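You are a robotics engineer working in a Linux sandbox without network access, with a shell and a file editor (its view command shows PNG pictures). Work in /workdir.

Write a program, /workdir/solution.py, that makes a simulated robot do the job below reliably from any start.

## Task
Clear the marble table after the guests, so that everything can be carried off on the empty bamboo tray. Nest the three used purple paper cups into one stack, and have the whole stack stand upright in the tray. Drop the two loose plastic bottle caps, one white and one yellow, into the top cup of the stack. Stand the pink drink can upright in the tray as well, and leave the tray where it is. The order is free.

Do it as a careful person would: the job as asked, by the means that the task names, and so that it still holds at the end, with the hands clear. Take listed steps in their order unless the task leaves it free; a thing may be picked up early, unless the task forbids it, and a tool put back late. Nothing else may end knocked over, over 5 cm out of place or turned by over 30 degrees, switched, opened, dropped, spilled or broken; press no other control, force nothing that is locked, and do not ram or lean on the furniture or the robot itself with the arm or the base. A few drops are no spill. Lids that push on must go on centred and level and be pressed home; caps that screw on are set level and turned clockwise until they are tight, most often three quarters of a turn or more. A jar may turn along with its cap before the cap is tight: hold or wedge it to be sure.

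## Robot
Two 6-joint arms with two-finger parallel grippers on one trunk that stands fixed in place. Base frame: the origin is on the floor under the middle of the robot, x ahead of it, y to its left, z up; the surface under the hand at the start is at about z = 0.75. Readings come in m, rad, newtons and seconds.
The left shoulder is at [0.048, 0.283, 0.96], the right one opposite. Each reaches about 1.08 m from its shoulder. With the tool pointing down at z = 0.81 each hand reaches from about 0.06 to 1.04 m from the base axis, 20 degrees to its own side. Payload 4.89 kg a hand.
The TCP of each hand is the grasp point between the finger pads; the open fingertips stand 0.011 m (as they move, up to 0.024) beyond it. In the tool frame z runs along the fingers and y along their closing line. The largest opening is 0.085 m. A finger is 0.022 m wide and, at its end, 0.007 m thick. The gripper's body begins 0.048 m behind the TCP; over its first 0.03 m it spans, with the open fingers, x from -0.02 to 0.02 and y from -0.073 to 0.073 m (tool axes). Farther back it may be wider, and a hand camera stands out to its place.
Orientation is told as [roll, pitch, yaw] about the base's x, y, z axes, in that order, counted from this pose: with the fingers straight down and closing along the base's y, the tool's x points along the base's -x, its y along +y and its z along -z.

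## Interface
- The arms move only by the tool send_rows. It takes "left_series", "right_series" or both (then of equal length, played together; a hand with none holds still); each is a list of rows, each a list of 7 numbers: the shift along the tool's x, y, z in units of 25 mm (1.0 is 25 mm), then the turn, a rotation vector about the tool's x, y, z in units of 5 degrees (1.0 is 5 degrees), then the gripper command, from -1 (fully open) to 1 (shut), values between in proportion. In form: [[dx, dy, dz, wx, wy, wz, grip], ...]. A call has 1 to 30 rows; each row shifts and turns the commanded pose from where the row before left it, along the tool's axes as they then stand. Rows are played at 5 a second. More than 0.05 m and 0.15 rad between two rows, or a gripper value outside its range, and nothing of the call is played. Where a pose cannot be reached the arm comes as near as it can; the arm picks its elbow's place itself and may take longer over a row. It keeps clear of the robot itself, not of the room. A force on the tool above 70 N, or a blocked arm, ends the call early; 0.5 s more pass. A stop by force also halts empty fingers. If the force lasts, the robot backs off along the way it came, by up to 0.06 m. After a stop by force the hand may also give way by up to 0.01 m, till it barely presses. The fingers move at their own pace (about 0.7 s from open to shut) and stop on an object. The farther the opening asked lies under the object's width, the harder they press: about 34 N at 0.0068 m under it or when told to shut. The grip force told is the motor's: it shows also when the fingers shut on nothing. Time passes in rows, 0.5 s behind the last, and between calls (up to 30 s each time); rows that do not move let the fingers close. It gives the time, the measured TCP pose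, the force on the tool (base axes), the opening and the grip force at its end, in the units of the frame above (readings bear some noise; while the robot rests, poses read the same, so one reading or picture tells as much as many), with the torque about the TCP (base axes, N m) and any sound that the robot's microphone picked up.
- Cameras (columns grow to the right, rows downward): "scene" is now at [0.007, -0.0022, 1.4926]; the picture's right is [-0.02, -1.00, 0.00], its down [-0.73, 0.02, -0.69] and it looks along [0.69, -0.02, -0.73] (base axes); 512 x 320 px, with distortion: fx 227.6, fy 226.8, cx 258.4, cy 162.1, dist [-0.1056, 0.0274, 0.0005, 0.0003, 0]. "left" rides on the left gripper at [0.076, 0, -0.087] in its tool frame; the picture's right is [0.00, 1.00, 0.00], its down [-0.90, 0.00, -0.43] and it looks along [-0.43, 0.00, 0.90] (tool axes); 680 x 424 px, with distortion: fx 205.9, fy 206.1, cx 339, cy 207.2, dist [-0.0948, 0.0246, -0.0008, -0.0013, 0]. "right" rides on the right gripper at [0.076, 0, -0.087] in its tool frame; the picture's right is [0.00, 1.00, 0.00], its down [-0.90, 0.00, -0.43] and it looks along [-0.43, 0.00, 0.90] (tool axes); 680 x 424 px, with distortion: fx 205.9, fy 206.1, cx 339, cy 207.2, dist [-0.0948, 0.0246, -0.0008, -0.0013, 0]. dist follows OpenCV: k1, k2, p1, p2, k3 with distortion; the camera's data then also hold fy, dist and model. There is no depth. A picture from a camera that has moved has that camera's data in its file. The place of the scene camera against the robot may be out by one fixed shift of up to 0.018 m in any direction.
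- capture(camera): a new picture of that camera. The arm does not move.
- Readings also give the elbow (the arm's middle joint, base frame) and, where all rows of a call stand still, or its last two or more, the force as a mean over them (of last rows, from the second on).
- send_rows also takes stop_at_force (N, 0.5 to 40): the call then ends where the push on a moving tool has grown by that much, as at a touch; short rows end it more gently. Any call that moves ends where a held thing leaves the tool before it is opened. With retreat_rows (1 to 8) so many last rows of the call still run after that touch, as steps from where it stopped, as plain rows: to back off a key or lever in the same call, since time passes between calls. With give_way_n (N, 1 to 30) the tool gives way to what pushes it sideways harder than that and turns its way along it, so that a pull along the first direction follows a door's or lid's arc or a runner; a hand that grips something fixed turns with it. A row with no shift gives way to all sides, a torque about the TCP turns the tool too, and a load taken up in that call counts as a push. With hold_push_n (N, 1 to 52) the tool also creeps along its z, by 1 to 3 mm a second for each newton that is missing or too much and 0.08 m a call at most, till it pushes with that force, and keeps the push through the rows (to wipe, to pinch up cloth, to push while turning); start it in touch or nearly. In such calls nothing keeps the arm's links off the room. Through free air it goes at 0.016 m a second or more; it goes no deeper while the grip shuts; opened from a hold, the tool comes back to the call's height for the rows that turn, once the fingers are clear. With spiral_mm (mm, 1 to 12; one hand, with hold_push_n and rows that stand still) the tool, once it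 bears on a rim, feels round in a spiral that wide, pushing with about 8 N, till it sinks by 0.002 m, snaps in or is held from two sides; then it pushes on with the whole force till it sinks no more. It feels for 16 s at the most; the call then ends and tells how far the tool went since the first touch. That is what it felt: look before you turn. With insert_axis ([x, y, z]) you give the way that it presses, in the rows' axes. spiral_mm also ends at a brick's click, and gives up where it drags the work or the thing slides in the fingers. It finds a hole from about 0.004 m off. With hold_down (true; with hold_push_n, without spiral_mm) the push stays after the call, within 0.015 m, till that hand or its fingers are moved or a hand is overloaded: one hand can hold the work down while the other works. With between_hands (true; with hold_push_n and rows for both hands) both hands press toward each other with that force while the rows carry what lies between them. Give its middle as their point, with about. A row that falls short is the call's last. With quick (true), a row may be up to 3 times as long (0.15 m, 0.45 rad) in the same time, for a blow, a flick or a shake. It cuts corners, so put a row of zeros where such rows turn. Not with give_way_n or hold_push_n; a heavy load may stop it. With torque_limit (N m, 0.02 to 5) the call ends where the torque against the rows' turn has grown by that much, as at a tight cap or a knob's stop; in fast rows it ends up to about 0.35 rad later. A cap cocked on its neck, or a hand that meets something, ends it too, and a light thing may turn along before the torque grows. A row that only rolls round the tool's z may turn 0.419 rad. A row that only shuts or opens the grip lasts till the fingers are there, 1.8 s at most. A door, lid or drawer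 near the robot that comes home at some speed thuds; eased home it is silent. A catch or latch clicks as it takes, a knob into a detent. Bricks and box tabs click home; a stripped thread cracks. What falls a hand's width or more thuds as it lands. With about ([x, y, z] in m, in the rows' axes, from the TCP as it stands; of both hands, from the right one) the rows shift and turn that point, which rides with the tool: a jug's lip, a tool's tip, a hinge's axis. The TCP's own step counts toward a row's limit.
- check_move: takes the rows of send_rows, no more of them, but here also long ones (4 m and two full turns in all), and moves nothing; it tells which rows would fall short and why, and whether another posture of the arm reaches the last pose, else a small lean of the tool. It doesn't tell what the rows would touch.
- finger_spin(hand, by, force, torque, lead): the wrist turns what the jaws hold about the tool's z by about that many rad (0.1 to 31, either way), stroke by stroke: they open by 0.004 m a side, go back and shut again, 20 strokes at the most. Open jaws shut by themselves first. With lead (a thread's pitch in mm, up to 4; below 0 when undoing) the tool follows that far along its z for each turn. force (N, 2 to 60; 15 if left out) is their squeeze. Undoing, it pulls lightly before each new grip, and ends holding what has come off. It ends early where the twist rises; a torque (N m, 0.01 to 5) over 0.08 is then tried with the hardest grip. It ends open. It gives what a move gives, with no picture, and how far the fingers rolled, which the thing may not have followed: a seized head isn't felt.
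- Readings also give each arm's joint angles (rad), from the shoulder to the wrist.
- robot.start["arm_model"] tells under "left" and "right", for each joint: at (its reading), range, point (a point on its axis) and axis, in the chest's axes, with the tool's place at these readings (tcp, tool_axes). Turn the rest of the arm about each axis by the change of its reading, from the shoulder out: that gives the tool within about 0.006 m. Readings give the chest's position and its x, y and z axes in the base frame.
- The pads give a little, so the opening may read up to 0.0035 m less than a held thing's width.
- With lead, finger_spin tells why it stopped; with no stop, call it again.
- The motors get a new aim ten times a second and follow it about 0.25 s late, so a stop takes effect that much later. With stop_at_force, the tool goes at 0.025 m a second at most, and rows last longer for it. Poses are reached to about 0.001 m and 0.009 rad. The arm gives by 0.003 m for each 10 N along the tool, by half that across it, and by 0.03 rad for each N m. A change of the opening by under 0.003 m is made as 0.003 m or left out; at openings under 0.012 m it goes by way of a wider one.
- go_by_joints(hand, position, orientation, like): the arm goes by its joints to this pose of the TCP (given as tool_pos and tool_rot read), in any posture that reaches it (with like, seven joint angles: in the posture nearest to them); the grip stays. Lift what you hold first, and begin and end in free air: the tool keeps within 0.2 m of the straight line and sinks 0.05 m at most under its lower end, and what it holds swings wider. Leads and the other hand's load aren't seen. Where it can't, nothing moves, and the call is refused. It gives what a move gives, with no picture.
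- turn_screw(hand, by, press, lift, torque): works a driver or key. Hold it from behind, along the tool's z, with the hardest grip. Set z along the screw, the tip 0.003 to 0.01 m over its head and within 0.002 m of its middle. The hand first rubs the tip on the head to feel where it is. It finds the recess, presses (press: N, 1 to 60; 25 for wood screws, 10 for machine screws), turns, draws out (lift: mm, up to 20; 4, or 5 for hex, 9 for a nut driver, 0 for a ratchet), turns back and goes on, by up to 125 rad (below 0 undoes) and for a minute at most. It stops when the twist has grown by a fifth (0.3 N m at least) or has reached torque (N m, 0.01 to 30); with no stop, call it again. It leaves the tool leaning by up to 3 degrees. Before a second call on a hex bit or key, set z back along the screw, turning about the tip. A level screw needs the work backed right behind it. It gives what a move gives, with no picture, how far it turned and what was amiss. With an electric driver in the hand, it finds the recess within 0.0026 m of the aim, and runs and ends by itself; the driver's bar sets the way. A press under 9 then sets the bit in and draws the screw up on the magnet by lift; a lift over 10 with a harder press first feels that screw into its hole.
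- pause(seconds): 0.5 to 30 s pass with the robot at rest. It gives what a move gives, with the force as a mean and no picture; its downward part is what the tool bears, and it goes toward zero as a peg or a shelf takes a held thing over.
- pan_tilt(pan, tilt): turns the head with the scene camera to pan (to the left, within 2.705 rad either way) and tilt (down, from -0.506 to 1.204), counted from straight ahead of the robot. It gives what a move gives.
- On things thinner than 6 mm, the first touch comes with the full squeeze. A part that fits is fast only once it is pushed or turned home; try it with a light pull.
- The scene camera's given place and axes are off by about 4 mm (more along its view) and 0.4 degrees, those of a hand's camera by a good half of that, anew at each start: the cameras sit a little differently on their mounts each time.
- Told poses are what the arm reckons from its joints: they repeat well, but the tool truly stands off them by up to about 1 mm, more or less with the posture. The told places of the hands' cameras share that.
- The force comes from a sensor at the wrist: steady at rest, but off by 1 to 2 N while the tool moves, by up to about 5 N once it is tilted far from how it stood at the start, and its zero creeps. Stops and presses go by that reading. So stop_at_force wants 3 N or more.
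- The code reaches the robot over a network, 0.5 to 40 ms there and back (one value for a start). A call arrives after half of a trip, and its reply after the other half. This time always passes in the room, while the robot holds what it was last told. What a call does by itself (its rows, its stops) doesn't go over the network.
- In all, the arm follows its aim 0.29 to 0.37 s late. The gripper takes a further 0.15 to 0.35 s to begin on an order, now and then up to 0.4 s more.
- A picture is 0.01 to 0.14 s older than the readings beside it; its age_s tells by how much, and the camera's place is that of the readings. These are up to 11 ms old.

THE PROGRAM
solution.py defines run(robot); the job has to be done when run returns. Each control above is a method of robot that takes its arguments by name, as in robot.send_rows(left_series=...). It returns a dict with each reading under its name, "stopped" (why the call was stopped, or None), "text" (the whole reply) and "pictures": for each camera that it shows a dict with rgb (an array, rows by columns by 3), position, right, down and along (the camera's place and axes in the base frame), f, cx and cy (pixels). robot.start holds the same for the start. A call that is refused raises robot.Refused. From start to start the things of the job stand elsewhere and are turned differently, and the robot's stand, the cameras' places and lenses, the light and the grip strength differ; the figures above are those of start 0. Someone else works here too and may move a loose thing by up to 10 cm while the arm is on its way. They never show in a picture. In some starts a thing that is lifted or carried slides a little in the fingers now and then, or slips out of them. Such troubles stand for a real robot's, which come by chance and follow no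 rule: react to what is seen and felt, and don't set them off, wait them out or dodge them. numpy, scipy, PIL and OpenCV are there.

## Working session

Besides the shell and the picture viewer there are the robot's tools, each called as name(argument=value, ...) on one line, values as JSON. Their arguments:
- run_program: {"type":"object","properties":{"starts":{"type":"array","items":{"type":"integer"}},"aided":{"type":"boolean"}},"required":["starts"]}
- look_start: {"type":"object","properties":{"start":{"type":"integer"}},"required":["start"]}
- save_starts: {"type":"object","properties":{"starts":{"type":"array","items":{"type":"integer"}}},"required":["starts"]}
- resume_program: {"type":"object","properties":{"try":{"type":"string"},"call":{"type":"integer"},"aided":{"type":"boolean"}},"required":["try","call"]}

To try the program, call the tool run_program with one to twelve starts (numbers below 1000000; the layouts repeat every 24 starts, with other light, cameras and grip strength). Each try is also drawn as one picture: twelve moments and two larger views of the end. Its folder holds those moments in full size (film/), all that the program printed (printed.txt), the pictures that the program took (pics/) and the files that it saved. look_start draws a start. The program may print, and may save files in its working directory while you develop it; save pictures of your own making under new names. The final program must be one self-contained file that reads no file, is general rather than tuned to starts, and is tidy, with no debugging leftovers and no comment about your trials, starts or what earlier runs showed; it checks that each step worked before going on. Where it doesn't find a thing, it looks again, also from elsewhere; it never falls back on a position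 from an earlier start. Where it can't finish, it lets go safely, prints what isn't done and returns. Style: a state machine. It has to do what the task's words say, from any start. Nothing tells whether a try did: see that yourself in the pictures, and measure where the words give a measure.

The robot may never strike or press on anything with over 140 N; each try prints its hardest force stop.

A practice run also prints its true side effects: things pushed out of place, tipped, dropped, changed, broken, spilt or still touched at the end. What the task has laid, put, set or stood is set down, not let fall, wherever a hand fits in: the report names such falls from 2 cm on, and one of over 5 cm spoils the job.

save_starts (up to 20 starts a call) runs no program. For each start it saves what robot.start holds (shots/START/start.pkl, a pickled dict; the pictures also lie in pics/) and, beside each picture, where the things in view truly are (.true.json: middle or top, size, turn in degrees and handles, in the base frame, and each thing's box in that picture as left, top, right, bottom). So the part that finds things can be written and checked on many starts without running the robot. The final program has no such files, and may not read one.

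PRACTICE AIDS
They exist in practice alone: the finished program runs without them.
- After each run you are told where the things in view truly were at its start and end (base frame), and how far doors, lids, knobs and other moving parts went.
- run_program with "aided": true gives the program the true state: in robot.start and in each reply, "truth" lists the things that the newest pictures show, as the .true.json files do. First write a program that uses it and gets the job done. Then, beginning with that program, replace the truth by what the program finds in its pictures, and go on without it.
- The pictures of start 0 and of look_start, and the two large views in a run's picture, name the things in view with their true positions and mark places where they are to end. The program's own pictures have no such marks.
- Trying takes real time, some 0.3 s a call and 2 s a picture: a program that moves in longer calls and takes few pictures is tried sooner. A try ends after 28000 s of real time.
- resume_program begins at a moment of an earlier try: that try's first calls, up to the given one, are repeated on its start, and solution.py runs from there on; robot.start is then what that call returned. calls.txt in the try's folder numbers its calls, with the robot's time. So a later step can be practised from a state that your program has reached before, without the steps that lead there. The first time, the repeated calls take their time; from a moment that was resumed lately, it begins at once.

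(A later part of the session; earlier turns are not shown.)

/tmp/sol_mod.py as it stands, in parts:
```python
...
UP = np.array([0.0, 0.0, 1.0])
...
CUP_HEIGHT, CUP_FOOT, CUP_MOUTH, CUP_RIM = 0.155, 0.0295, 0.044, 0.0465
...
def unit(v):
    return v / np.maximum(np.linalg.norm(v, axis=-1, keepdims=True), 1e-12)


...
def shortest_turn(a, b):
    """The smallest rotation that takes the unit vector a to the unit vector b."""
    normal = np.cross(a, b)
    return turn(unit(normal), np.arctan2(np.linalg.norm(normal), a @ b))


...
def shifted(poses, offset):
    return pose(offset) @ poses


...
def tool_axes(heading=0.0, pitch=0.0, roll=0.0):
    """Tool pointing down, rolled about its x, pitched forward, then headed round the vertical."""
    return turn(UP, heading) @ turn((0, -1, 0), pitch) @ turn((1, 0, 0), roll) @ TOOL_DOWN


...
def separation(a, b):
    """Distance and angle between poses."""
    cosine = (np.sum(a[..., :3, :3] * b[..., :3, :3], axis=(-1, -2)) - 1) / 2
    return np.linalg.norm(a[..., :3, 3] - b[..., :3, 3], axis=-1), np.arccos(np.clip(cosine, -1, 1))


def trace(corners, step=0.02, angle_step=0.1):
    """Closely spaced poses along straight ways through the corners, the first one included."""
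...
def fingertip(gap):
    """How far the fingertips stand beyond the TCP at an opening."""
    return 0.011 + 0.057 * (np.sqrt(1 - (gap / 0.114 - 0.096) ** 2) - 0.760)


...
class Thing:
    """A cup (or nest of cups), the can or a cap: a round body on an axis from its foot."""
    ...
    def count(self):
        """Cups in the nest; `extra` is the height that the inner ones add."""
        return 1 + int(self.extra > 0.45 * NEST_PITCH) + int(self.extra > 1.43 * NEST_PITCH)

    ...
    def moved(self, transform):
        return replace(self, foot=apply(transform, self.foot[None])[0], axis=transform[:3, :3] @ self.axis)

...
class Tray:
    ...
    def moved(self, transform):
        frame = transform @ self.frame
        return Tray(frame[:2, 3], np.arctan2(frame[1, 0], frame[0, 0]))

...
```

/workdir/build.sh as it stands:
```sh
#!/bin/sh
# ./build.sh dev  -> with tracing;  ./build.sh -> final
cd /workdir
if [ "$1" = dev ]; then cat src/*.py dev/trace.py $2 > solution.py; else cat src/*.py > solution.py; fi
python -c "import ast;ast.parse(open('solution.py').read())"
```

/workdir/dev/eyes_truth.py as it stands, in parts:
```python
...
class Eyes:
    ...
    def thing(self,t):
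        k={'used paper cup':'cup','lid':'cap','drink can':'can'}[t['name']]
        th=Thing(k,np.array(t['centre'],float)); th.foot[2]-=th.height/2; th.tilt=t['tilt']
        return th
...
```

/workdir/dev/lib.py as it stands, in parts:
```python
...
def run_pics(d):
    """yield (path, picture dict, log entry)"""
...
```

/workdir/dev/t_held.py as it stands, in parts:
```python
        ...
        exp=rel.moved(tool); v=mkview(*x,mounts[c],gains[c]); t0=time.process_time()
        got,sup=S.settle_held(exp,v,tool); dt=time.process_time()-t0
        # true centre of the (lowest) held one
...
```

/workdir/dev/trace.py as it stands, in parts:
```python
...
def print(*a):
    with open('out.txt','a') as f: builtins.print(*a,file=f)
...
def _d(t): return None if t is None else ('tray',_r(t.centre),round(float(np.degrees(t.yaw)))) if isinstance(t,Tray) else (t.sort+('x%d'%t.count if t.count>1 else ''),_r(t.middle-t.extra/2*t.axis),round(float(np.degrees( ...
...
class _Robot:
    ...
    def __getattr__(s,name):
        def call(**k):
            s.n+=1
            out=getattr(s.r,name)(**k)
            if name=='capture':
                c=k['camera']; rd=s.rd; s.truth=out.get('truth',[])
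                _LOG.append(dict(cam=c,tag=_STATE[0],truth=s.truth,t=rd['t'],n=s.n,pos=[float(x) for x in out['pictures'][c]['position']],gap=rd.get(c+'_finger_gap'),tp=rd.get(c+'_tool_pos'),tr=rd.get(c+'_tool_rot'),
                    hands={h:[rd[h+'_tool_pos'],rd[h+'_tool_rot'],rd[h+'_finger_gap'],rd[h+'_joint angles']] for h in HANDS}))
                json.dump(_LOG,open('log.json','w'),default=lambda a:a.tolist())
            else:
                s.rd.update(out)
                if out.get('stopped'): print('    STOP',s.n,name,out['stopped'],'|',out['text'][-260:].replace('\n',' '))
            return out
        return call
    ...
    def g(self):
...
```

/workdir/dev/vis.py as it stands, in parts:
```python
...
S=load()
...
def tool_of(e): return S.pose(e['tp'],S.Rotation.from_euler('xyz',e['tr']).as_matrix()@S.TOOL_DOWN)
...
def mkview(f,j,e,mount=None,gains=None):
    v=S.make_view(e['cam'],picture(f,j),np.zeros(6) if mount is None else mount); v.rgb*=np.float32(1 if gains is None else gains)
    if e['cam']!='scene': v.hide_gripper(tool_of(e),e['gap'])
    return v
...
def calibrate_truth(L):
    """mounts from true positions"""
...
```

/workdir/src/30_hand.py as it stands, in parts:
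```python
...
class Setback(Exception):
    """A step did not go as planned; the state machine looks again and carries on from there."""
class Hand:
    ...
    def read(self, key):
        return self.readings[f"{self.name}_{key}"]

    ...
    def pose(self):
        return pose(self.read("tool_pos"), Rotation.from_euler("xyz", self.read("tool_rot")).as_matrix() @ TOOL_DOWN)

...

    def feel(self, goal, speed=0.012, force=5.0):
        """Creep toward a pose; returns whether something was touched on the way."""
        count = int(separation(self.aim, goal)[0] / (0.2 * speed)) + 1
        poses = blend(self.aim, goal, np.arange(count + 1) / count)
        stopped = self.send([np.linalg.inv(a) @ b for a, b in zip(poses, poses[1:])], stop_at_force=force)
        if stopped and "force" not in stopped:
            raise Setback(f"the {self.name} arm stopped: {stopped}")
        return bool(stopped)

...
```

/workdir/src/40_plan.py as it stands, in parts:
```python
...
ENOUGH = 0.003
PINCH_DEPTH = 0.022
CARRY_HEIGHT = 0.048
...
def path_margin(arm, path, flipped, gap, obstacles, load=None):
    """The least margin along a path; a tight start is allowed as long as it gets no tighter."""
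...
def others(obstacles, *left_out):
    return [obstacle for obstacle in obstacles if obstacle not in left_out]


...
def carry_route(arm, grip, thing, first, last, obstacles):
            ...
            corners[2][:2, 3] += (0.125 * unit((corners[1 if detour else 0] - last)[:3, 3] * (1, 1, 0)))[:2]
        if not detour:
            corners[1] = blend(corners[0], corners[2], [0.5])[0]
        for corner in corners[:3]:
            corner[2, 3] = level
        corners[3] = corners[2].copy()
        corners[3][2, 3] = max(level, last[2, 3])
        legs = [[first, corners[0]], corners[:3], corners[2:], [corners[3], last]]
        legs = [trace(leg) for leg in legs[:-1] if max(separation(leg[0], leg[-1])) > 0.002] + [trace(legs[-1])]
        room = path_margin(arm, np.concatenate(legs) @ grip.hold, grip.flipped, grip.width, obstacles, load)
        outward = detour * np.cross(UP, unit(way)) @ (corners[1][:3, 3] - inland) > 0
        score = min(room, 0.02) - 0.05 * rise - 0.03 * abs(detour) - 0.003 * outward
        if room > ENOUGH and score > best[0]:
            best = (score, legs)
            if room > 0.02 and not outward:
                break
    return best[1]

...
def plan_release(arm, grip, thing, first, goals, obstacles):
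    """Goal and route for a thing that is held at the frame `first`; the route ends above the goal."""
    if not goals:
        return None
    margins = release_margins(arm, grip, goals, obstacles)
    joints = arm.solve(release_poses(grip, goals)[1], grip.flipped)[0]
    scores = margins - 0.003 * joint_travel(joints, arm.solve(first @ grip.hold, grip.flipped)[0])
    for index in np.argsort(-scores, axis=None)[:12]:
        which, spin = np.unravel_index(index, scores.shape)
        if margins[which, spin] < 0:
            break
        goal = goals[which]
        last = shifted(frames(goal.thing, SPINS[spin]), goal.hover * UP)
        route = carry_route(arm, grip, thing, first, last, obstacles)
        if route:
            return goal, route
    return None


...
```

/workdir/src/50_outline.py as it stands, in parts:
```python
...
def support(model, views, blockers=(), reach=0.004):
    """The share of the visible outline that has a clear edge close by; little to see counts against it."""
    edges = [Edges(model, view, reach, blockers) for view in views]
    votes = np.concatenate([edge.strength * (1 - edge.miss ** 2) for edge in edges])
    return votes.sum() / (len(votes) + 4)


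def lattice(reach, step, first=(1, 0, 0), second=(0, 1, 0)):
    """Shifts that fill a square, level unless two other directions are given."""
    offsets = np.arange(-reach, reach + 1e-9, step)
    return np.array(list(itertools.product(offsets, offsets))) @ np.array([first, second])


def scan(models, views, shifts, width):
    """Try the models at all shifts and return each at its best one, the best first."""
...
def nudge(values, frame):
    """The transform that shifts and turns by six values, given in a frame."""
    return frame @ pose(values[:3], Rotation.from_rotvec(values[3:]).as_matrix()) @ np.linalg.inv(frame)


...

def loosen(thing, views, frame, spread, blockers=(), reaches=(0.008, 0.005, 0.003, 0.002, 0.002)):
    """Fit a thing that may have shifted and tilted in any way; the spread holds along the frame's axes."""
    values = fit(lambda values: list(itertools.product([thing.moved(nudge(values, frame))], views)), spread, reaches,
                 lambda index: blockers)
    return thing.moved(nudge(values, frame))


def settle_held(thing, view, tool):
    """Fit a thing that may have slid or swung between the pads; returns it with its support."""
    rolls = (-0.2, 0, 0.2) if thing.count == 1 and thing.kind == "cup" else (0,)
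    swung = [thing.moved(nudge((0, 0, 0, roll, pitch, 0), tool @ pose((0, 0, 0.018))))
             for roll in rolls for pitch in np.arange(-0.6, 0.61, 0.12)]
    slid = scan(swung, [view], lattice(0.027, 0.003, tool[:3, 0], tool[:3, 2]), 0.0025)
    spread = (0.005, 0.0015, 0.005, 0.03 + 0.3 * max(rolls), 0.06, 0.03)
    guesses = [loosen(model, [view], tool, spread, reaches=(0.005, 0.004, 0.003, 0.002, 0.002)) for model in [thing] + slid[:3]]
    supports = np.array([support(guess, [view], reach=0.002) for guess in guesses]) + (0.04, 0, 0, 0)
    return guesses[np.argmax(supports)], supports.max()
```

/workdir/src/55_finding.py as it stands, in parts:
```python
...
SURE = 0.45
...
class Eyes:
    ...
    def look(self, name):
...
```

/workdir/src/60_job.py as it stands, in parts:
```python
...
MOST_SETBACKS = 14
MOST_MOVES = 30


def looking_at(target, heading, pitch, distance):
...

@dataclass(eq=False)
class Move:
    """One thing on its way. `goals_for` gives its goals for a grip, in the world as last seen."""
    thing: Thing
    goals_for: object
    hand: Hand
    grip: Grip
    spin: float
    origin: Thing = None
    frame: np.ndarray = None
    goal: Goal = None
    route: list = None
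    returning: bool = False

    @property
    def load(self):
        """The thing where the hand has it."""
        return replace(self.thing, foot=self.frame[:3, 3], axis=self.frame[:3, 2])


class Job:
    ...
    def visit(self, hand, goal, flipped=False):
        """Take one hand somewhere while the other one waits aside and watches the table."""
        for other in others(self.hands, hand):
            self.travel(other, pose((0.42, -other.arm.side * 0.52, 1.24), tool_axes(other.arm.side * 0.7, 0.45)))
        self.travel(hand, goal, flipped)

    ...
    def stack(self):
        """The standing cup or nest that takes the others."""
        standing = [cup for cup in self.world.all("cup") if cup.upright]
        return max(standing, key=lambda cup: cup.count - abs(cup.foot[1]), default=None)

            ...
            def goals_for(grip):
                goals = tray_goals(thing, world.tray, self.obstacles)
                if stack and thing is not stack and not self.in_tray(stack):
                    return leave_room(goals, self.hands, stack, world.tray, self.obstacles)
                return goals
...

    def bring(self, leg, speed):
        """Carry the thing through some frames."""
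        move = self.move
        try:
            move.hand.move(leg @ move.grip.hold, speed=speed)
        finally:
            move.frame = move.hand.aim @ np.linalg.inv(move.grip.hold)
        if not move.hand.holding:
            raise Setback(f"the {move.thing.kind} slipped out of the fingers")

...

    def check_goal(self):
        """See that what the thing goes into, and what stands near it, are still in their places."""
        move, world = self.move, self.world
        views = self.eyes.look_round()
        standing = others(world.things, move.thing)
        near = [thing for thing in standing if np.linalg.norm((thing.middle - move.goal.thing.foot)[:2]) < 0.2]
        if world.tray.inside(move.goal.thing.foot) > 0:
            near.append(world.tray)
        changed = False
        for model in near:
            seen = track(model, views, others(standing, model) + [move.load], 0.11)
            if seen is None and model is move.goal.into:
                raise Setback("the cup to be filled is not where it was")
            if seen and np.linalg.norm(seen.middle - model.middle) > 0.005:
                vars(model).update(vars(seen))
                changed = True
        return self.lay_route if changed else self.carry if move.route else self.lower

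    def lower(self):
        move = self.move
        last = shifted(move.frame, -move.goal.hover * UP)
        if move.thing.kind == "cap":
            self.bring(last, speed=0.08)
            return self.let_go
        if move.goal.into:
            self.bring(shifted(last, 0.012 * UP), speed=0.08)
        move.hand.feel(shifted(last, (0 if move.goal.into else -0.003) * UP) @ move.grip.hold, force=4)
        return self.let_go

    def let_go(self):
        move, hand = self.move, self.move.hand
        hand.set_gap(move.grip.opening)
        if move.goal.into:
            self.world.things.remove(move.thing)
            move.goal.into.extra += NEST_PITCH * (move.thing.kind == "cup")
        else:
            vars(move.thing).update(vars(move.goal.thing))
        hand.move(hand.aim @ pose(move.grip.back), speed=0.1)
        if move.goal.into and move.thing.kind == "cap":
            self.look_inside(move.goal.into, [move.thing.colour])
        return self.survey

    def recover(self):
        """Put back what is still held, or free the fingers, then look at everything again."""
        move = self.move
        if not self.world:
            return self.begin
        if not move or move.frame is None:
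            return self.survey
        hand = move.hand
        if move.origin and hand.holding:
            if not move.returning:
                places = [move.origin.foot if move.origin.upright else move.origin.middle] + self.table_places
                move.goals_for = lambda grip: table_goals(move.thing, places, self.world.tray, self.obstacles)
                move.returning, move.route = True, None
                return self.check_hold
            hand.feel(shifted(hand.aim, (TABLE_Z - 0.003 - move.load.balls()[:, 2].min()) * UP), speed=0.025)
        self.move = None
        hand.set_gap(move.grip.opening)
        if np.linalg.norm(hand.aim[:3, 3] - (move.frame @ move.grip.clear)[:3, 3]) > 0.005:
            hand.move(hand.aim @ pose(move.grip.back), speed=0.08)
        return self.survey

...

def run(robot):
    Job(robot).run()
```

View /workdir/v/a.png

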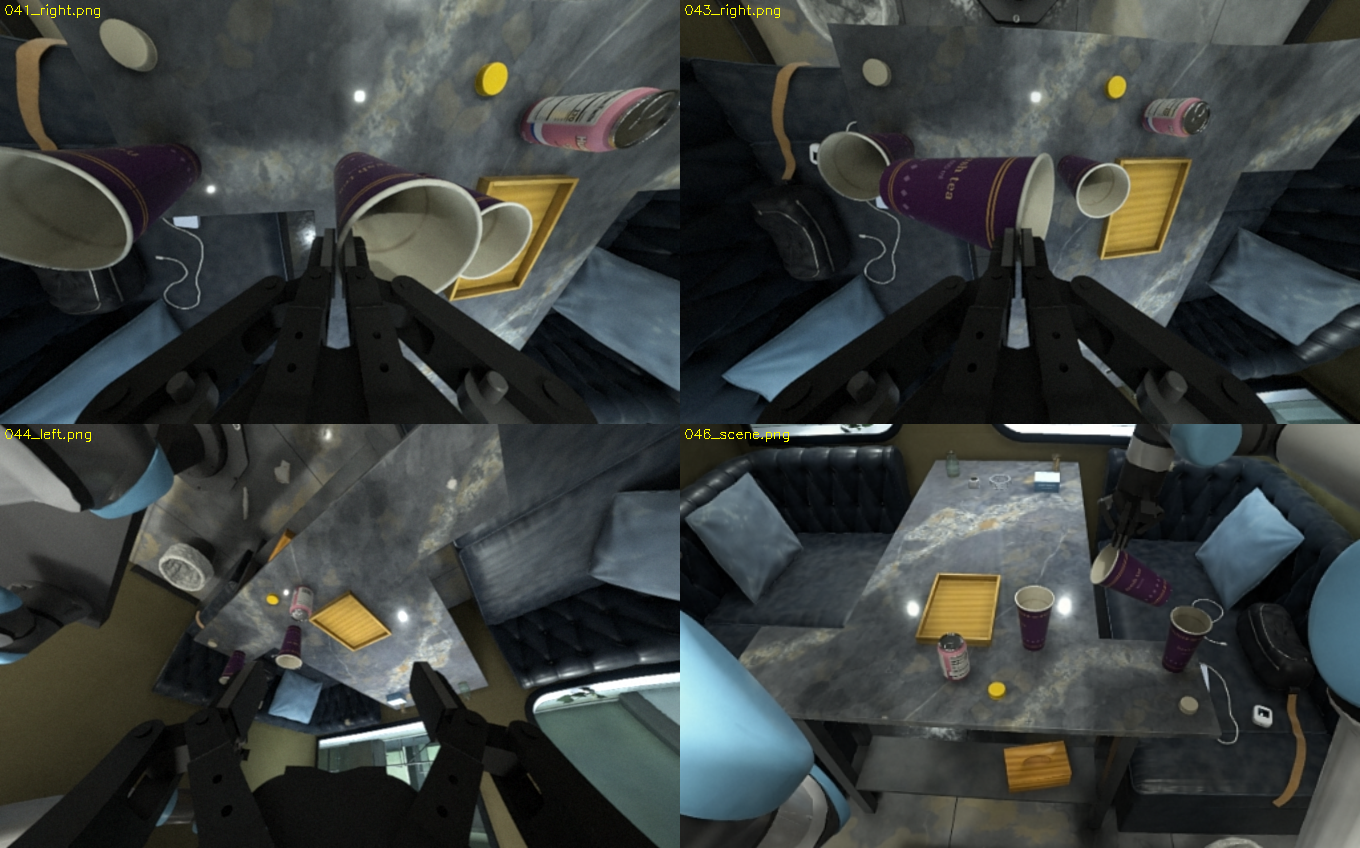

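```bash
cd /workdir && cat > dev/ed.py <<'E'
class Ed:
    def __init__(s,f): s.f='/workdir/'+f; s.s=open(s.f).read()
    def swap(s,old,new):
        assert s.s.count(old)==1,(s.s.count(old),old); s.s=s.s.replace(old,new); return s
    def between(s,a,b,new):
        i=s.s.index(a); j=s.s.index(b,i+1) if b else len(s.s); s.s=s.s[:i]+new+s.s[j:]; return s
    def save(s): open(s.f,'w').write(s.s)
E
python - <<'E'
import sys; sys.path.insert(0,'dev')
from ed import Ed
e=Ed('src/50_outline.py')
e.between('def settle_held(',None,'''def settle_held(thing, views, tool, gap, widely):
    """Fit a thing that may have slid or swung between the pads; returns it with its support."""
    by_rim = thing.kind == "cup" and thing.count == 1
    tip = tool @ pose((0, 0, fingertip(gap) - 0.003))
    start, reach = thing, 0.027
    rolls, pitches = (-0.2, 0, 0.2) if by_rim else (0,), np.arange(-0.6, 0.61, 0.12)
    if widely and by_rim:
        to_tip = tip[:3, 3] - thing.top
        start = thing.moved(pose(to_tip - CUP_RIM * unit(to_tip - (to_tip @ thing.axis) * thing.axis)))
        rolls, pitches, reach = np.arange(-1.65, 1.66, 0.15), np.arange(-0.6, 0.61, 0.3), 0.009
    elif widely:
        pitches, reach = np.arange(-1.5, 1.51, 0.1), 0.045
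    swung = [start.moved(nudge((0, 0, 0, roll, pitch, 0), tip)) for roll in rolls for pitch in pitches]
    slid = scan(swung, views, lattice(reach, 0.003, tool[:3, 0], tool[:3, 2]), 0.0025)
    spread = (0.005, 0.003, 0.005, 0.1, 0.1, 0.06) if by_rim else (0.005, 0.0015, 0.005, 0.03, 0.06, 0.03)
    guesses = [loosen(model, views, tip, spread) for model in [thing] + slid[:3 + 3 * widely]]
    supports = np.array([support(guess, views, reach=0.002) for guess in guesses])
    supports[0] += 0.04
    return guesses[np.argmax(supports)], supports.max()
''').swap("reaches=(0.008, 0.005, 0.003, 0.002, 0.002)):","reaches=(0.006, 0.004, 0.003, 0.002, 0.002)):").save()

e=Ed('src/40_plan.py')
e.swap("PINCH_DEPTH = 0.022","PINCH_DEPTH = 0.027")
e.swap('''        legs = [trace(leg) for leg in legs[:-1] if max(separation(leg[0], leg[-1])) > 0.002] + [trace(legs[-1])]
        room = path_margin(arm, np.concatenate(legs) @ grip.hold,''','''        legs = [trace(leg) for leg in legs if max(separation(leg[0], leg[-1])) > 0.001]
        room = path_margin(arm, np.concatenate([[first], *legs, [last]]) @ grip.hold,''')
e.swap("        if route:\n            return goal, route","        if route is not None:\n            return goal, route").save()

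e=Ed('src/60_job.py')
e.swap("tool_axes(other.arm.side * 0.7, 0.45)","tool_axes(other.arm.side * 1.0, 0.45)")
e.between('    def bring(','    def check_goal','''    def bring(self, leg, speed, feeling=False):
        """Carry the thing through some frames, or feel the way to one; returns whether it touched."""
        move, hand = self.move, self.move.hand
        try:
            touched = hand.feel(leg @ move.grip.hold, speed) if feeling else hand.move(leg @ move.grip.hold, speed=speed)
        finally:
            move.frame = hand.aim @ np.linalg.inv(move.grip.hold)
        if not hand.holding:
            raise Setback(f"the {move.thing.kind} slipped out of the fingers")
        return touched

    def measure_hold(self):
        """Look how the thing sits in the fingers; returns whether that has changed."""
        move, hand = self.move, self.move.hand
        if move.thing.kind == "cap":
            return False
        load = move.load
        seen, certainty = settle_held(load, [self.eyes.look(hand.name)], hand.pose, hand.gap, widely=False)
        if certainty < SURE + 0.1:
            views = [self.eyes.look(hand.name), self.eyes.look("scene")]
            fits = [settle_held(thing, views, hand.pose, hand.gap, widely) for thing, widely in ((seen, False), (load, True))]
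            seen, certainty = max(fits, key=lambda found: found[1])
        if certainty < SURE - 0.1:
            raise Setback(f"it cannot be seen how the {move.thing.kind} sits in the fingers")
        frame = pose(seen.foot, shortest_turn(load.axis, seen.axis) @ move.frame[:3, :3])
        distance, angle = separation(frame, move.frame)
        if distance < 0.005 and angle < 0.06:
            return False
        move.frame, move.grip = frame, replace(move.grip, hold=np.linalg.inv(frame) @ hand.aim)
        return True

    def check_hold(self):
        move = self.move
        if self.measure_hold():
            move.route = None
            if move.thing.kind == "cup" and move.grip.bite < 0.008 and not move.returning:
                raise Setback("the cup has slid to the fingertips")
        if move.route is None:
            return self.lay_route
        return self.check_goal if len(move.route) <= 1 else self.carry

    def lay_route(self):
        move = self.move
        found = plan_release(move.hand.arm, move.grip, move.load, move.frame, move.goals_for(move.grip),
                             others(self.obstacles, move.thing))
        move.routes += 1
        if not found or move.routes > MOST_ROUTES:
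            raise Setback(f"there is no way to set the {move.thing.kind} down")
        move.goal, legs = found
        move.route = [part for leg in legs for part in np.array_split(leg, 1 + len(leg) // 11)]
        return self.carry if move.route else self.check_goal

    def carry(self):
        self.bring(self.move.route.pop(0), speed=0.12)
        return self.check_hold

''')
e.between('    def lower(','    def let_go','''    def lower(self):
        """Feel the way down; a cup stops on the way, with its foot just inside the stack."""
        move, into = self.move, self.move.goal.into
        if move.thing.kind == "cap":
            self.bring(shifted(move.frame, -move.height * UP), speed=0.08)
            return self.let_go
        entering = move.height > 0.1
        step = 0.06 if entering else move.height + (0 if into else 0.003)
        touched = self.bring(shifted(move.frame, -step * UP), 0.025 if into else 0.012, feeling=True)
        if into and move.height < 0.03:
            return self.let_go
        changed = self.measure_hold()
        if move.height < 0.006 and move.frame[2, 2] > 0.98:
            return self.let_go
        if not touched and not changed:
            return self.lower
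        self.bring(shifted(move.frame, (move.goal.hover - move.height) * UP), speed=0.06)
        if not changed:
            raise Setback(f"the {move.thing.kind} met something on its way down")
        move.route = None
        return self.check_hold

''')
e.swap('''    returning: bool = False

''','''    routes: int = 0
    returning: bool = False

    @property
    def height(self):
        """How far the thing still is above its goal."""
        return self.frame[2, 3] - self.goal.thing.foot[2]

''')
e.swap("MOST_MOVES = 30\n","MOST_MOVES = 30\nMOST_ROUTES = 12\n")
e.swap("move.returning, move.route = True, None","move.returning, move.route, move.routes = True, None, 0")
e.save()
Ed('src/30_hand.py').swap("def feel(self, goal, speed=0.012, force=5.0):","def feel(self, goal, speed, force=4.0):").save()
Ed('dev/trace.py').swap("if out.get('stopped'): print('    STOP',s.n,name,out['stopped'],'|',out['text'][-260:].replace('\\n',' '))","if out.get('stopped') and 'as was asked' not in out['stopped']: print('    STOP',s.n,name,out['stopped'][:110])").swap("def run(robot):",'''_sh=settle_held
def settle_held(thing,views,tool,gap,widely):
    r=_sh(thing,views,tool,gap,widely)
    if r[1]<0.55 or len(views)>1: print('      held',len(views),widely,'%.2f'%r[1],_d(r[0]))
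    return r
def run(robot):''').save()
E
cd dev; cat > t_h3.py <<'E'
from vis import *
import time
np.set_printoptions(precision=3,suppress=True)
L=list(run_pics('/workdir/runs/009_start7')); D={os.path.basename(x[0])[:3]:x for x in L}
for x in L[:7]: x[2]['tag']='calib'
mounts,gains=calibrate_truth(L)
x=D['043']; tool=tool_of(x[2]); v=mkview(*x,mounts['right'],gains['right']); sc=mkview(*D['046'],mounts['scene'],gains['scene'])
exp=S.Thing('cup',np.array([0.683,-0.096,1.017-0.0775]))
print([(t['centre'],t['tilt']) for t in x[2]['truth'] if t['name']=='used paper cup'])
for vs,w in (([v],False),([v,sc],False),([v],True),([v,sc],True)):
    t0=time.time(); g,s=S.settle_held(exp,vs,tool,0.0036,w); print(len(vs),w,g.middle,np.degrees(np.arccos(g.axis[2])),s,time.time()-t0)
E
python t_h3.py; sed -i 's/S.settle_held(exp,v,tool)/S.settle_held(exp,[v],tool,x[2]["gap"],False)/' t_held.py; OMP_NUM_THREADS=1 python t_held.py | tail -3
```

```text
[([0.724, 0.023, 0.827], 0), ([0.67, -0.33, 0.827], 0), ([0.682, -0.182, 1.0], 61)]
1 False [ 0.692 -0.088  1.042] 17.92716675381105 0.4006205876711643 0.2517256736755371
2 False [ 0.659 -0.078  1.009] 17.963796037843146 0.25192416243457066 0.5059173107147217
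1 True [ 0.681 -0.18   0.999] 59.74447650726542 0.8603459684982961 0.43070030212402344
2 True [ 0.681 -0.181  1.   ] 59.74154220776023 0.8342151412439595 0.81365966796875
cup1 89 [0.33 1.25 2.4  4.49 0.01 0.43 0.96 1.89 0.55 0.81 0.87 0.92 0.23 0.24 0.25 0.27]
can1 30 [0.57 1.83 2.81 5.65 0.06 0.65 1.8  3.92 0.61 0.72 0.78 0.82 0.1  0.1  0.11 0.11]
cup3 30 [0.54 1.61 2.09 2.49 0.16 0.42 0.67 0.81 0.59 0.65 0.76 0.78 0.17 0.17 0.18 0.19]
```

```bash
cd /workdir && python - <<'E'
import sys; sys.path.insert(0,'dev')
from ed import Ed
e=Ed('src/60_job.py')
e.between('        load = move.load\n        seen, certainty','    def check_hold','''        load, views = move.load, [self.eyes.look(hand.name)]
        seen, certainty = settle_held(load, views, hand.pose, hand.gap, widely=False)
        if certainty < 0.58 or differ(seen, load):
            views.append(self.eyes.look("scene"))
            fits = [settle_held(load, views, hand.pose, hand.gap, widely) for widely in (False, True)]
            seen, certainty = max(fits, key=lambda found: found[1])
        if certainty < 0.38:
            raise Setback(f"it cannot be seen how the {move.thing.kind} sits in the fingers")
        if not differ(seen, load):
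            return False
        move.frame = pose(seen.foot, shortest_turn(load.axis, seen.axis) @ move.frame[:3, :3])
        move.grip = replace(move.grip, hold=np.linalg.inv(move.frame) @ hand.aim)
        return True

''')
e.swap('''@dataclass(eq=False)
class Move:''','''def differ(a, b):
    """Whether two poses of a thing are further apart than the cameras may err."""
    return np.linalg.norm(a.foot - b.foot) > 0.006 or np.linalg.norm(a.axis - b.axis) > 0.06


@dataclass(eq=False)
class Move:''')
e.save()
E
./build.sh dev; df -h /workdir | tail -1; du -sh runs
cat > dev/ev.sh <<'E'
#!/bin/sh
# events of a batch
for d in /workdir/runs/$1_*; do echo "== $(basename $d)"; grep -E "STOP|Setback|CHANGED|CRASH|Not done|held 2|missing \['" $d/out.txt | sed -E "s/\('(cup|can|white|yellow|tray|cupx.)', .*missing/... missing/" | cut -c1-${2:-150}; done
E
chmod +x dev/ev.sh
```

```text
/dev/vda        252G  2.4G   79G   3% /
469M	runs
```

run_program(starts=[7,6,8,9,12,13,14,15], aided=true)

```text
start 7: the program ran to its end; ended at 290 s after 220 calls; force stops 0; side effects: none; picture: runs/010_start7/film.png
truly, at the start (base frame, m): used paper cup middle [0.724, 0.023, 0.827], turned -59.0 degrees; cup near top [0.673, -0.124, 0.759], turned -126.0 degrees; used paper cup middle [0.67, -0.33, 0.827], turned 15.0 degrees; cup far top [0.724, 0.023, 0.759], turned -59.0 degrees; used paper cup middle [0.673, -0.124, 0.827], turned -126.0 degrees; bamboo tray top [0.842, 0.23, 0.756], turned 179.0 degrees; lid middle [0.54, -0.338, 0.757], turned -90.0 degrees; cup right top [0.67, -0.33, 0.759], turned 15.0 degrees; lid middle [0.56, 0.102, 0.757], turned -90.0 degrees; drink can middle [0.611, 0.205, 0.807], turned 76.0 degrees; bamboo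 tray middle [0.842, 0.23, 0.763], turned -180.0 degrees
truly, at the end (base frame, m): used paper cup middle [0.77, 0.201, 0.833], turned -72.0 degrees; cup near top [0.77, 0.201, 0.78], turned -160.0 degrees; used paper cup middle [0.77, 0.201, 0.863], turned 57.0 degrees; cup far top [0.77, 0.201, 0.765], turned -72.0 degrees; used paper cup middle [0.77, 0.201, 0.849], turned -160.0 degrees; bamboo tray top [0.842, 0.23, 0.756], turned 179.0 degrees; cup right top [0.77, 0.201, 0.794], turned 57.0 degrees; drink can middle [0.849, 0.259, 0.813], turned 67.0 degrees
['Done.']

start 6: the program ran to its end; ended at 312 s after 231 calls; force stops 0; side effects: none; picture: runs/010_start6/film.png
truly, at the start (base frame, m): used paper cup middle [0.713, 0.123, 0.827], turned 19.0 degrees; cup near top [0.69, -0.088, 0.759], turned 174.0 degrees; used paper cup middle [0.656, -0.311, 0.827], turned 70.0 degrees; cup far top [0.713, 0.123, 0.759], turned 19.0 degrees; used paper cup middle [0.69, -0.088, 0.827], turned 174.0 degrees; bamboo tray top [1.008, -0.031, 0.756], turned 139.0 degrees; lid middle [0.515, -0.35, 0.757], turned -90.0 degrees; cup right top [0.656, -0.311, 0.759], turned 70.0 degrees; lid middle [0.535, 0.09, 0.757], turned -90.0 degrees; drink can middle [0.745, 0.29, 0.807], turned -30.0 degrees
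truly, at the end (base frame, m): used paper cup middle [1.04, -0.101, 0.866], turned 36.0 degrees; cup near top [1.041, -0.101, 0.765], turned -173.0 degrees; used paper cup middle [1.041, -0.101, 0.85], turned 129.0 degrees; cup far top [1.04, -0.101, 0.798], turned 36.0 degrees; used paper cup middle [1.041, -0.101, 0.833], turned -173.0 degrees; bamboo tray top [1.008, -0.031, 0.756], turned 139.0 degrees; cup right top [1.04, -0.101, 0.781], turned 129.0 degrees; drink can middle [0.935, -0.009, 0.813], turned -61.0 degrees
['Setback: the cup is not where it was', 'Done.']

start 8: the program ran to its end; ended at 391 s after 284 calls; force stops 0; side effects: none; picture: runs/010_start8/film.png
truly, at the start (base frame, m): used paper cup middle [0.77, 0.3, 0.827], turned -161.0 degrees; cup near top [0.77, 0.055, 0.759], turned -31.0 degrees; used paper cup middle [0.643, -0.101, 0.827], turned -62.0 degrees; cup far top [0.77, 0.3, 0.759], turned -161.0 degrees; used paper cup middle [0.77, 0.055, 0.827], turned -31.0 degrees; bamboo tray top [1.05, 0.118, 0.756], turned -149.0 degrees; lid middle [0.551, -0.25, 0.757], turned -90.0 degrees; cup right top [0.643, -0.101, 0.759], turned -62.0 degrees; lid middle [0.571, 0.19, 0.757], turned -90.0 degrees; drink can middle [0.564, 0.464, 0.807], turned 91.0 degrees
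truly, at the end (base frame, m): used paper cup middle [0.985, 0.08, 0.865], turned 151.0 degrees; cup near top [0.985, 0.08, 0.765], turned 1.0 degrees; used paper cup middle [0.985, 0.08, 0.847], turned -72.0 degrees; cup far top [0.985, 0.08, 0.796], turned 151.0 degrees; used paper cup middle [0.985, 0.08, 0.833], turned 1.0 degrees; bamboo tray top [1.05, 0.118, 0.756], turned -149.0 degrees; cup right top [0.985, 0.08, 0.778], turned -72.0 degrees; drink can middle [1.045, 0.155, 0.813], turned 28.0 degrees
['Setback: the right arm stopped: stopped in row 6 (right hand): the held thing left the tool; the commanded pose is now the measured one', 'Setback: the left arm stopped: stopped in row 7 (left hand): the held thing left the tool; the commanded pose is now the measured one', 'Setback: the left arm stopped: stopped in row 10 (left hand): the held thing left the tool; the commanded pose is now the measured one', 'Done.']

start 9: the program ran to its end; ended at 417 s after 273 calls; force stops 0; side effects: none; picture: runs/010_start9/film.png
truly, at the start (base frame, m): used paper cup middle [0.778, 0.092, 0.827], turned -41.0 degrees; used paper cup middle [0.727, -0.319, 0.827], turned -48.0 degrees; cup far top [0.778, 0.092, 0.759], turned -41.0 degrees; used paper cup middle [0.641, -0.074, 0.827], turned 115.0 degrees; bamboo tray top [1.015, 0.037, 0.756], turned -84.0 degrees; lid middle [0.59, -0.352, 0.757], turned -90.0 degrees; cup right top [0.727, -0.319, 0.759], turned -48.0 degrees; lid middle [0.61, 0.088, 0.757], turned -90.0 degrees; drink can middle [0.651, 0.289, 0.807], turned 43.0 degrees
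truly, at the end (base frame, m): used paper cup middle [0.992, -0.035, 0.847], turned -46.0 degrees; cup near top [0.992, -0.035, 0.765], turned 115.0 degrees; used paper cup middle [0.992, -0.035, 0.865], turned -17.0 degrees; cup far top [0.992, -0.035, 0.779], turned -46.0 degrees; used paper cup middle [0.992, -0.035, 0.833], turned 115.0 degrees; bamboo tray top [1.015, 0.037, 0.756], turned -84.0 degrees; cup right top [0.992, -0.035, 0.796], turned -17.0 degrees; drink can middle [0.973, 0.102, 0.813], turned 27.0 degrees
['Not done: not found: yellow']

start 12: the program ran to its end; ended at 539 s after 363 calls; force stops 0; side effects: cup far tipped; cup near tipped; picture: runs/010_start12/film.png
truly, at the start (base frame, m): used paper cup middle [0.632, 0.106, 0.827], turned 106.0 degrees; cup near top [0.694, -0.131, 0.759], turned -19.0 degrees; used paper cup middle [0.668, -0.32, 0.827], turned -102.0 degrees; cup far top [0.632, 0.106, 0.759], turned 106.0 degrees; used paper cup middle [0.694, -0.131, 0.827], turned -19.0 degrees; bamboo tray top [0.927, 0.197, 0.756], turned -151.0 degrees; lid middle [0.514, -0.35, 0.757], turned -90.0 degrees; cup right top [0.668, -0.32, 0.759], turned -102.0 degrees; lid middle [0.534, 0.09, 0.757], turned -90.0 degrees; drink can middle [0.624, 0.411, 0.807], turned -51.0 degrees
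truly, at the end (base frame, m): used paper cup middle [0.659, -0.309, 0.827], turned -89.0 degrees; bamboo tray top [0.927, 0.197, 0.756], turned -151.0 degrees; cup right top [0.659, -0.309, 0.759], turned -89.0 degrees; lid middle [0.664, -0.31, 0.781], turned -165.0 degrees; drink can middle [0.919, 0.226, 0.813], turned -66.0 degrees
['Setback: the cup to be filled is not where it was', 'Setback: the can met something on its way down', 'Setback: the can met something on its way down', 'Not done: not found: cup; not found: cup; a cup does not stand in the tray']

start 13: the program ran to its end; ended at 284 s after 218 calls; force stops 0; side effects: none; picture: runs/010_start13/film.png
truly, at the start (base frame, m): used paper cup middle [0.708, 0.17, 0.827], turned -120.0 degrees; used paper cup middle [0.606, -0.153, 0.827], turned 26.0 degrees; cup far top [0.708, 0.17, 0.759], turned -120.0 degrees; used paper cup middle [0.594, 0.007, 0.827], turned -97.0 degrees; bamboo tray top [0.902, 0.189, 0.756], turned 81.0 degrees; lid middle [0.504, -0.3, 0.757], turned -90.0 degrees; cup right top [0.606, -0.153, 0.759], turned 26.0 degrees; lid middle [0.524, 0.14, 0.757], turned -90.0 degrees; drink can middle [0.593, 0.467, 0.807], turned 139.0 degrees
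truly, at the end (base frame, m): used paper cup middle [0.859, 0.132, 0.86], turned -100.0 degrees; cup near top [0.859, 0.132, 0.765], turned -82.0 degrees; used paper cup middle [0.859, 0.132, 0.847], turned 44.0 degrees; cup far top [0.859, 0.132, 0.792], turned -100.0 degrees; used paper cup middle [0.859, 0.132, 0.833], turned -82.0 degrees; bamboo tray top [0.902, 0.189, 0.756], turned 81.0 degrees; cup right top [0.859, 0.132, 0.778], turned 44.0 degrees; drink can middle [0.883, 0.26, 0.813], turned 94.0 degrees
['Done.']

start 14: the program ran to its end; ended at 311 s after 235 calls; force stops 0; side effects: none; picture: runs/010_start14/film.png
truly, at the start (base frame, m): used paper cup middle [0.723, 0.261, 0.827], turned 44.0 degrees; cup near top [0.725, -0.138, 0.759], turned 159.0 degrees; used paper cup middle [0.574, -0.265, 0.827], turned -23.0 degrees; cup far top [0.723, 0.261, 0.759], turned 44.0 degrees; used paper cup middle [0.725, -0.138, 0.827], turned 159.0 degrees; bamboo tray top [1.014, 0.028, 0.756], turned -74.0 degrees; lid middle [0.54, -0.384, 0.757], turned -90.0 degrees; cup right top [0.574, -0.265, 0.759], turned -23.0 degrees; lid middle [0.56, 0.056, 0.757], turned -90.0 degrees; drink can middle [0.573, 0.216, 0.807], turned 168.0 degrees
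truly, at the end (base frame, m): used paper cup middle [0.971, 0.068, 0.862], turned 85.0 degrees; cup near top [0.971, 0.068, 0.765], turned 173.0 degrees; used paper cup middle [0.971, 0.068, 0.847], turned -25.0 degrees; cup far top [0.971, 0.068, 0.793], turned 85.0 degrees; used paper cup middle [0.971, 0.068, 0.833], turned 173.0 degrees; bamboo tray top [1.014, 0.028, 0.756], turned -74.0 degrees; cup right top [0.971, 0.068, 0.778], turned -25.0 degrees; drink can middle [1.011, -0.05, 0.813], turned -177.0 degrees
['Setback: the cup is not where it was', 'Done.']

start 15: the program ran to its end; ended at 295 s after 224 calls; force stops 0; side effects: none; picture: runs/010_start15/film.png
truly, at the start (base frame, m): used paper cup middle [0.65, -0.013, 0.827], turned 89.0 degrees; cup near top [0.785, -0.113, 0.759], turned 98.0 degrees; used paper cup middle [0.742, -0.287, 0.827], turned 94.0 degrees; cup far top [0.65, -0.013, 0.759], turned 89.0 degrees; used paper cup middle [0.785, -0.113, 0.827], turned 98.0 degrees; bamboo tray top [1.045, 0.122, 0.756], turned -120.0 degrees; lid middle [0.59, -0.346, 0.757], turned -90.0 degrees; cup right top [0.742, -0.287, 0.759], turned 94.0 degrees; lid middle [0.61, 0.094, 0.757], turned -90.0 degrees; drink can middle [0.751, 0.259, 0.807], turned 73.0 degrees
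truly, at the end (base frame, m): used paper cup middle [1.046, 0.19, 0.833], turned 104.0 degrees; cup near top [1.046, 0.19, 0.778], turned 122.0 degrees; used paper cup middle [1.046, 0.19, 0.86], turned 158.0 degrees; cup far top [1.046, 0.19, 0.765], turned 104.0 degrees; used paper cup middle [1.046, 0.19, 0.847], turned 122.0 degrees; bamboo tray top [1.045, 0.122, 0.756], turned -120.0 degrees; cup right top [1.046, 0.19, 0.792], turned 158.0 degrees; drink can middle [0.975, 0.075, 0.813], turned 46.0 degrees
['Done.']
```

```bash
cd /workdir; dev/ev.sh 010
```

```text
== 010_start12
      held 2 False 0.52 ('cup', [0.642, -0.021, 1.031], 1)
      held 2 True 0.52 ('cup', [0.642, -0.021, 1.031], 1)
      held 2 False 0.54 ('cup', [0.632, 0.104, 0.911], 1)
      held 2 True 0.61 ('cup', [0.683, 0.124, 0.979], 68)
      held 2 False 0.61 ('cup', [0.684, 0.125, 0.967], 58)
      held 2 True 0.60 ('cup', [0.683, 0.123, 0.983], 68)
 125.0 #90 check_hold (1.9s) ('cup', [0.684, 0.125, 0.967], 58) gap 0.0049 bite 0.008 err[51.0, 20.0, 54.0]/0 CHANGED
      held 2 False 0.50 ('cup', [0.695, 0.157, 0.97], 48)
      held 2 True 0.64 ('cup', [0.663, 0.18, 0.941], 22)
 129.4 #93 check_hold (1.7s) ('cup', [0.663, 0.18, 0.941], 22) gap 0.0049 bite 0.015 err[32.0, -3.0, -2.0]/22 CHANGED
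      held 2 False 0.66 ('cup', [0.503, 0.209, 0.95], 10)
      held 2 True 0.66 ('cup', [0.502, 0.21, 0.943], 10)
 133.7 #96 check_hold (1.5s) ('cup', [0.503, 0.209, 0.95], 10) gap 0.0049 bite 0.020 err[27.0, 6.0, 2.0]/15 CHANGED
      held 2 False 0.56 ('cup', [0.53, 0.172, 0.944], 15)
      held 2 True 0.45 ('cup', [0.558, 0.189, 0.956], 13)
 137.8 #99 check_hold (1.4s) ('cup', [0.53, 0.172, 0.944], 15) gap 0.0049 bite 0.018 err[6.0, 3.0, -7.0]/18 CHANGED
      held 2 False 0.54 ('cup', [0.518, 0.154, 1.035], 2)
      held 2 True 0.54 ('cup', [0.518, 0.154, 1.035], 2)
Setback: the cup to be filled is not where it was
      held 2 False 0.53 ('cup', [0.519, 0.154, 1.035], 2)
      held 2 True 0.53 ('cup', [0.519, 0.154, 1.035], 2)
 143.4 #109 check_hold (1.5s) ('cup', [0.517, 0.155, 1.031], 0) gap 0.0049 bite 0.018 err[8.0, 3.0, -10.0]/3 CHANGED
      held 2 False 0.59 ('cup', [0.564, 0.009, 1.035], 1)
      held 2 True 0.59 ('cup', [0.564, 0.009, 1.035], 1)
      held 2 False 0.82 ('cup', [0.67, -0.318, 0.858], 1)
      held 2 True 0.82 ('cup', [0.67, -0.318, 0.858], 1)
 159.4 #122 check_hold (1.5s) ('cup', [0.67, -0.318, 0.858], 1) gap 0.0049 bite 0.023 err[6.0, -7.0, -6.0]/3 CHANGED
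      held 2 False 0.84 ('cup', [0.667, -0.319, 0.854], 1)
      held 2 True 0.84 ('cup', [0.667, -0.319, 0.854], 1)
 217.7 #159 survey (7.3s) ... missing ['cup', 'cup'] in set()
 289.5 #202 survey (5.5s) ... missing ['cup', 'cup'] in {'white'}
 366.3 #246 survey (5.4s) ... missing ['cup', 'cup'] in {'white', 'yellow'}
      held 2 False 0.76 ('can', [0.772, 0.319, 0.861], 2)
      held 2 True 0.76 ('can', [0.772, 0.319, 0.861], 2)
 385.3 #259 check_hold (0.7s) ('can', [0.772, 0.319, 0.861], 2) gap 0.0648 bite 0.094 err[3.0, -1.0, 6.0]/0 CHANGED
Setback: the can met something on its way down
 398.1 #275 check_hold (0.1s) ('can', [0.919, 0.227, 0.855], 0) gap 0.0648 bite 0.094 err[2.0, -1.0, 5.0]/1 CHANGED
Setback: the can met something on its way down
 458.7 #313 survey (5.4s) ... missing ['cup', 'cup'] in {'white', 'yellow'}
      held 2 False 0.66 ('can', [0.776, 0.318, 0.855], 0)
      held 2 True 0.66 ('can', [0.776, 0.318, 0.855], 0)
 532.7 #358 survey (6.3s) ... missing ['cup', 'cup'] in {'white', 'yellow'}
Not done: not found: cup; not found: cup; a cup does not stand in the tray
== 010_start13
      held 2 False 0.82 ('cupx3', [0.731, 0.068, 0.874], 1)
      held 2 True 0.82 ('cupx3', [0.731, 0.068, 0.874], 1)
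 257.9 #194 check_hold (1.0s) ('cupx3', [0.731, 0.068, 0.874], 1) gap 0.0712 bite 0.109 err[1.0, 0.0, -1.0]/0 CHANGED
== 010_start14
Setback: the cup is not where it was
      held 2 False 0.65 ('can', [0.856, 0.043, 0.956], 1)
      held 2 True 0.66 ('can', [0.856, 0.043, 0.954], 4)
 239.2 #177 check_hold (0.6s) ('can', [0.856, 0.043, 0.954], 4) gap 0.0655 bite 0.088 err[1.0, 0.0, -2.0]/0 CHANGED
== 010_start15
      held 2 False 0.60 ('can', [0.752, 0.262, 0.854], 4)
      held 2 True 0.62 ('can', [0.752, 0.262, 0.854], 4)
 217.5 #162 check_hold (0.9s) ('can', [0.752, 0.262, 0.854], 4) gap 0.0656 bite 0.087 err[0.0, 1.0, -1.0]/0 CHANGED
== 010_start6
Setback: the cup is not where it was
      held 2 False 0.73 ('cup', [0.693, -0.088, 0.914], 1)
      held 2 True 0.73 ('cup', [0.693, -0.088, 0.914], 1)
      held 2 False 0.76 ('can', [0.936, -0.009, 0.813], 1)
      held 2 True 0.76 ('can', [0.936, -0.009, 0.813], 3)
== 010_start7
      held 2 False 0.65 ('cup', [0.685, -0.094, 1.016], 1)
      held 2 True 0.65 ('cup', [0.685, -0.094, 1.016], 1)
      held 2 False 0.63 ('cup', [0.706, -0.098, 1.034], 1)
      held 2 True 0.63 ('cup', [0.706, -0.098, 1.034], 1)
      held 2 False 0.58 ('can', [0.611, 0.206, 0.808], 1)
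      held 2 True 0.58 ('can', [0.611, 0.206, 0.808], 1)
== 010_start8
    STOP 33 send_rows stopped in row 6 (right hand): the held thing left the tool; the commanded pose is now the measured one
Setback: the right arm stopped: stopped in row 6 (right hand): the held thing left the tool; the commanded pose is now the measured one
      held 2 False 0.70 ('cup', [0.769, 0.057, 1.039], 1)
      held 2 True 0.70 ('cup', [0.769, 0.057, 1.039], 1)
 139.0 #98 check_hold (1.5s) ('cup', [0.769, 0.057, 1.039], 1) gap 0.0049 bite 0.032 err[3.0, 0.0, -2.0]/1 CHANGED
    STOP 128 send_rows stopped in row 7 (left hand): the held thing left the tool; the commanded pose is now the measured one
Setback: the left arm stopped: stopped in row 7 (left hand): the held thing left the tool; the commanded pose is now the measured one
    STOP 207 send_rows stopped in row 10 (left hand): the held thing left the tool; the commanded pose is now the measured one
Setback: the left arm stopped: stopped in row 10 (left hand): the held thing left the tool; the commanded pose is now the measured one
      held 2 False 0.81 ('cupx3', [0.868, 0.081, 0.874], 0)
      held 2 True 0.81 ('cupx3', [0.868, 0.081, 0.874], 0)
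 363.4 #260 check_hold (1.0s) ('cupx3', [0.868, 0.081, 0.874], 0) gap 0.0713 bite 0.108 err[2.0, 0.0, -1.0]/0 CHANGED
== 010_start9
      held 2 False 0.95 ('cup', [0.641, -0.074, 1.039], 1)
      held 2 True 0.95 ('cup', [0.641, -0.074, 1.039], 1)
      held 2 False 0.89 ('cup', [0.642, -0.075, 0.979], 1)
      held 2 True 0.89 ('cup', [0.642, -0.075, 0.979], 1)
 118.9 #85 check_hold (0.3s) ('cup', [0.642, -0.075, 1.034], 1) gap 0.0048 bite 0.032 err[2.0, 0.0, -1.0]/1 CHANGED
 248.5 #173 survey (6.7s) ... missing ['yellow'] in {'white'}
 323.7 #219 survey (3.9s) ... missing ['yellow'] in {'white'}
 410.8 #268 survey (3.8s) ... missing ['yellow'] in {'white'}
Not done: not found: yellow
```

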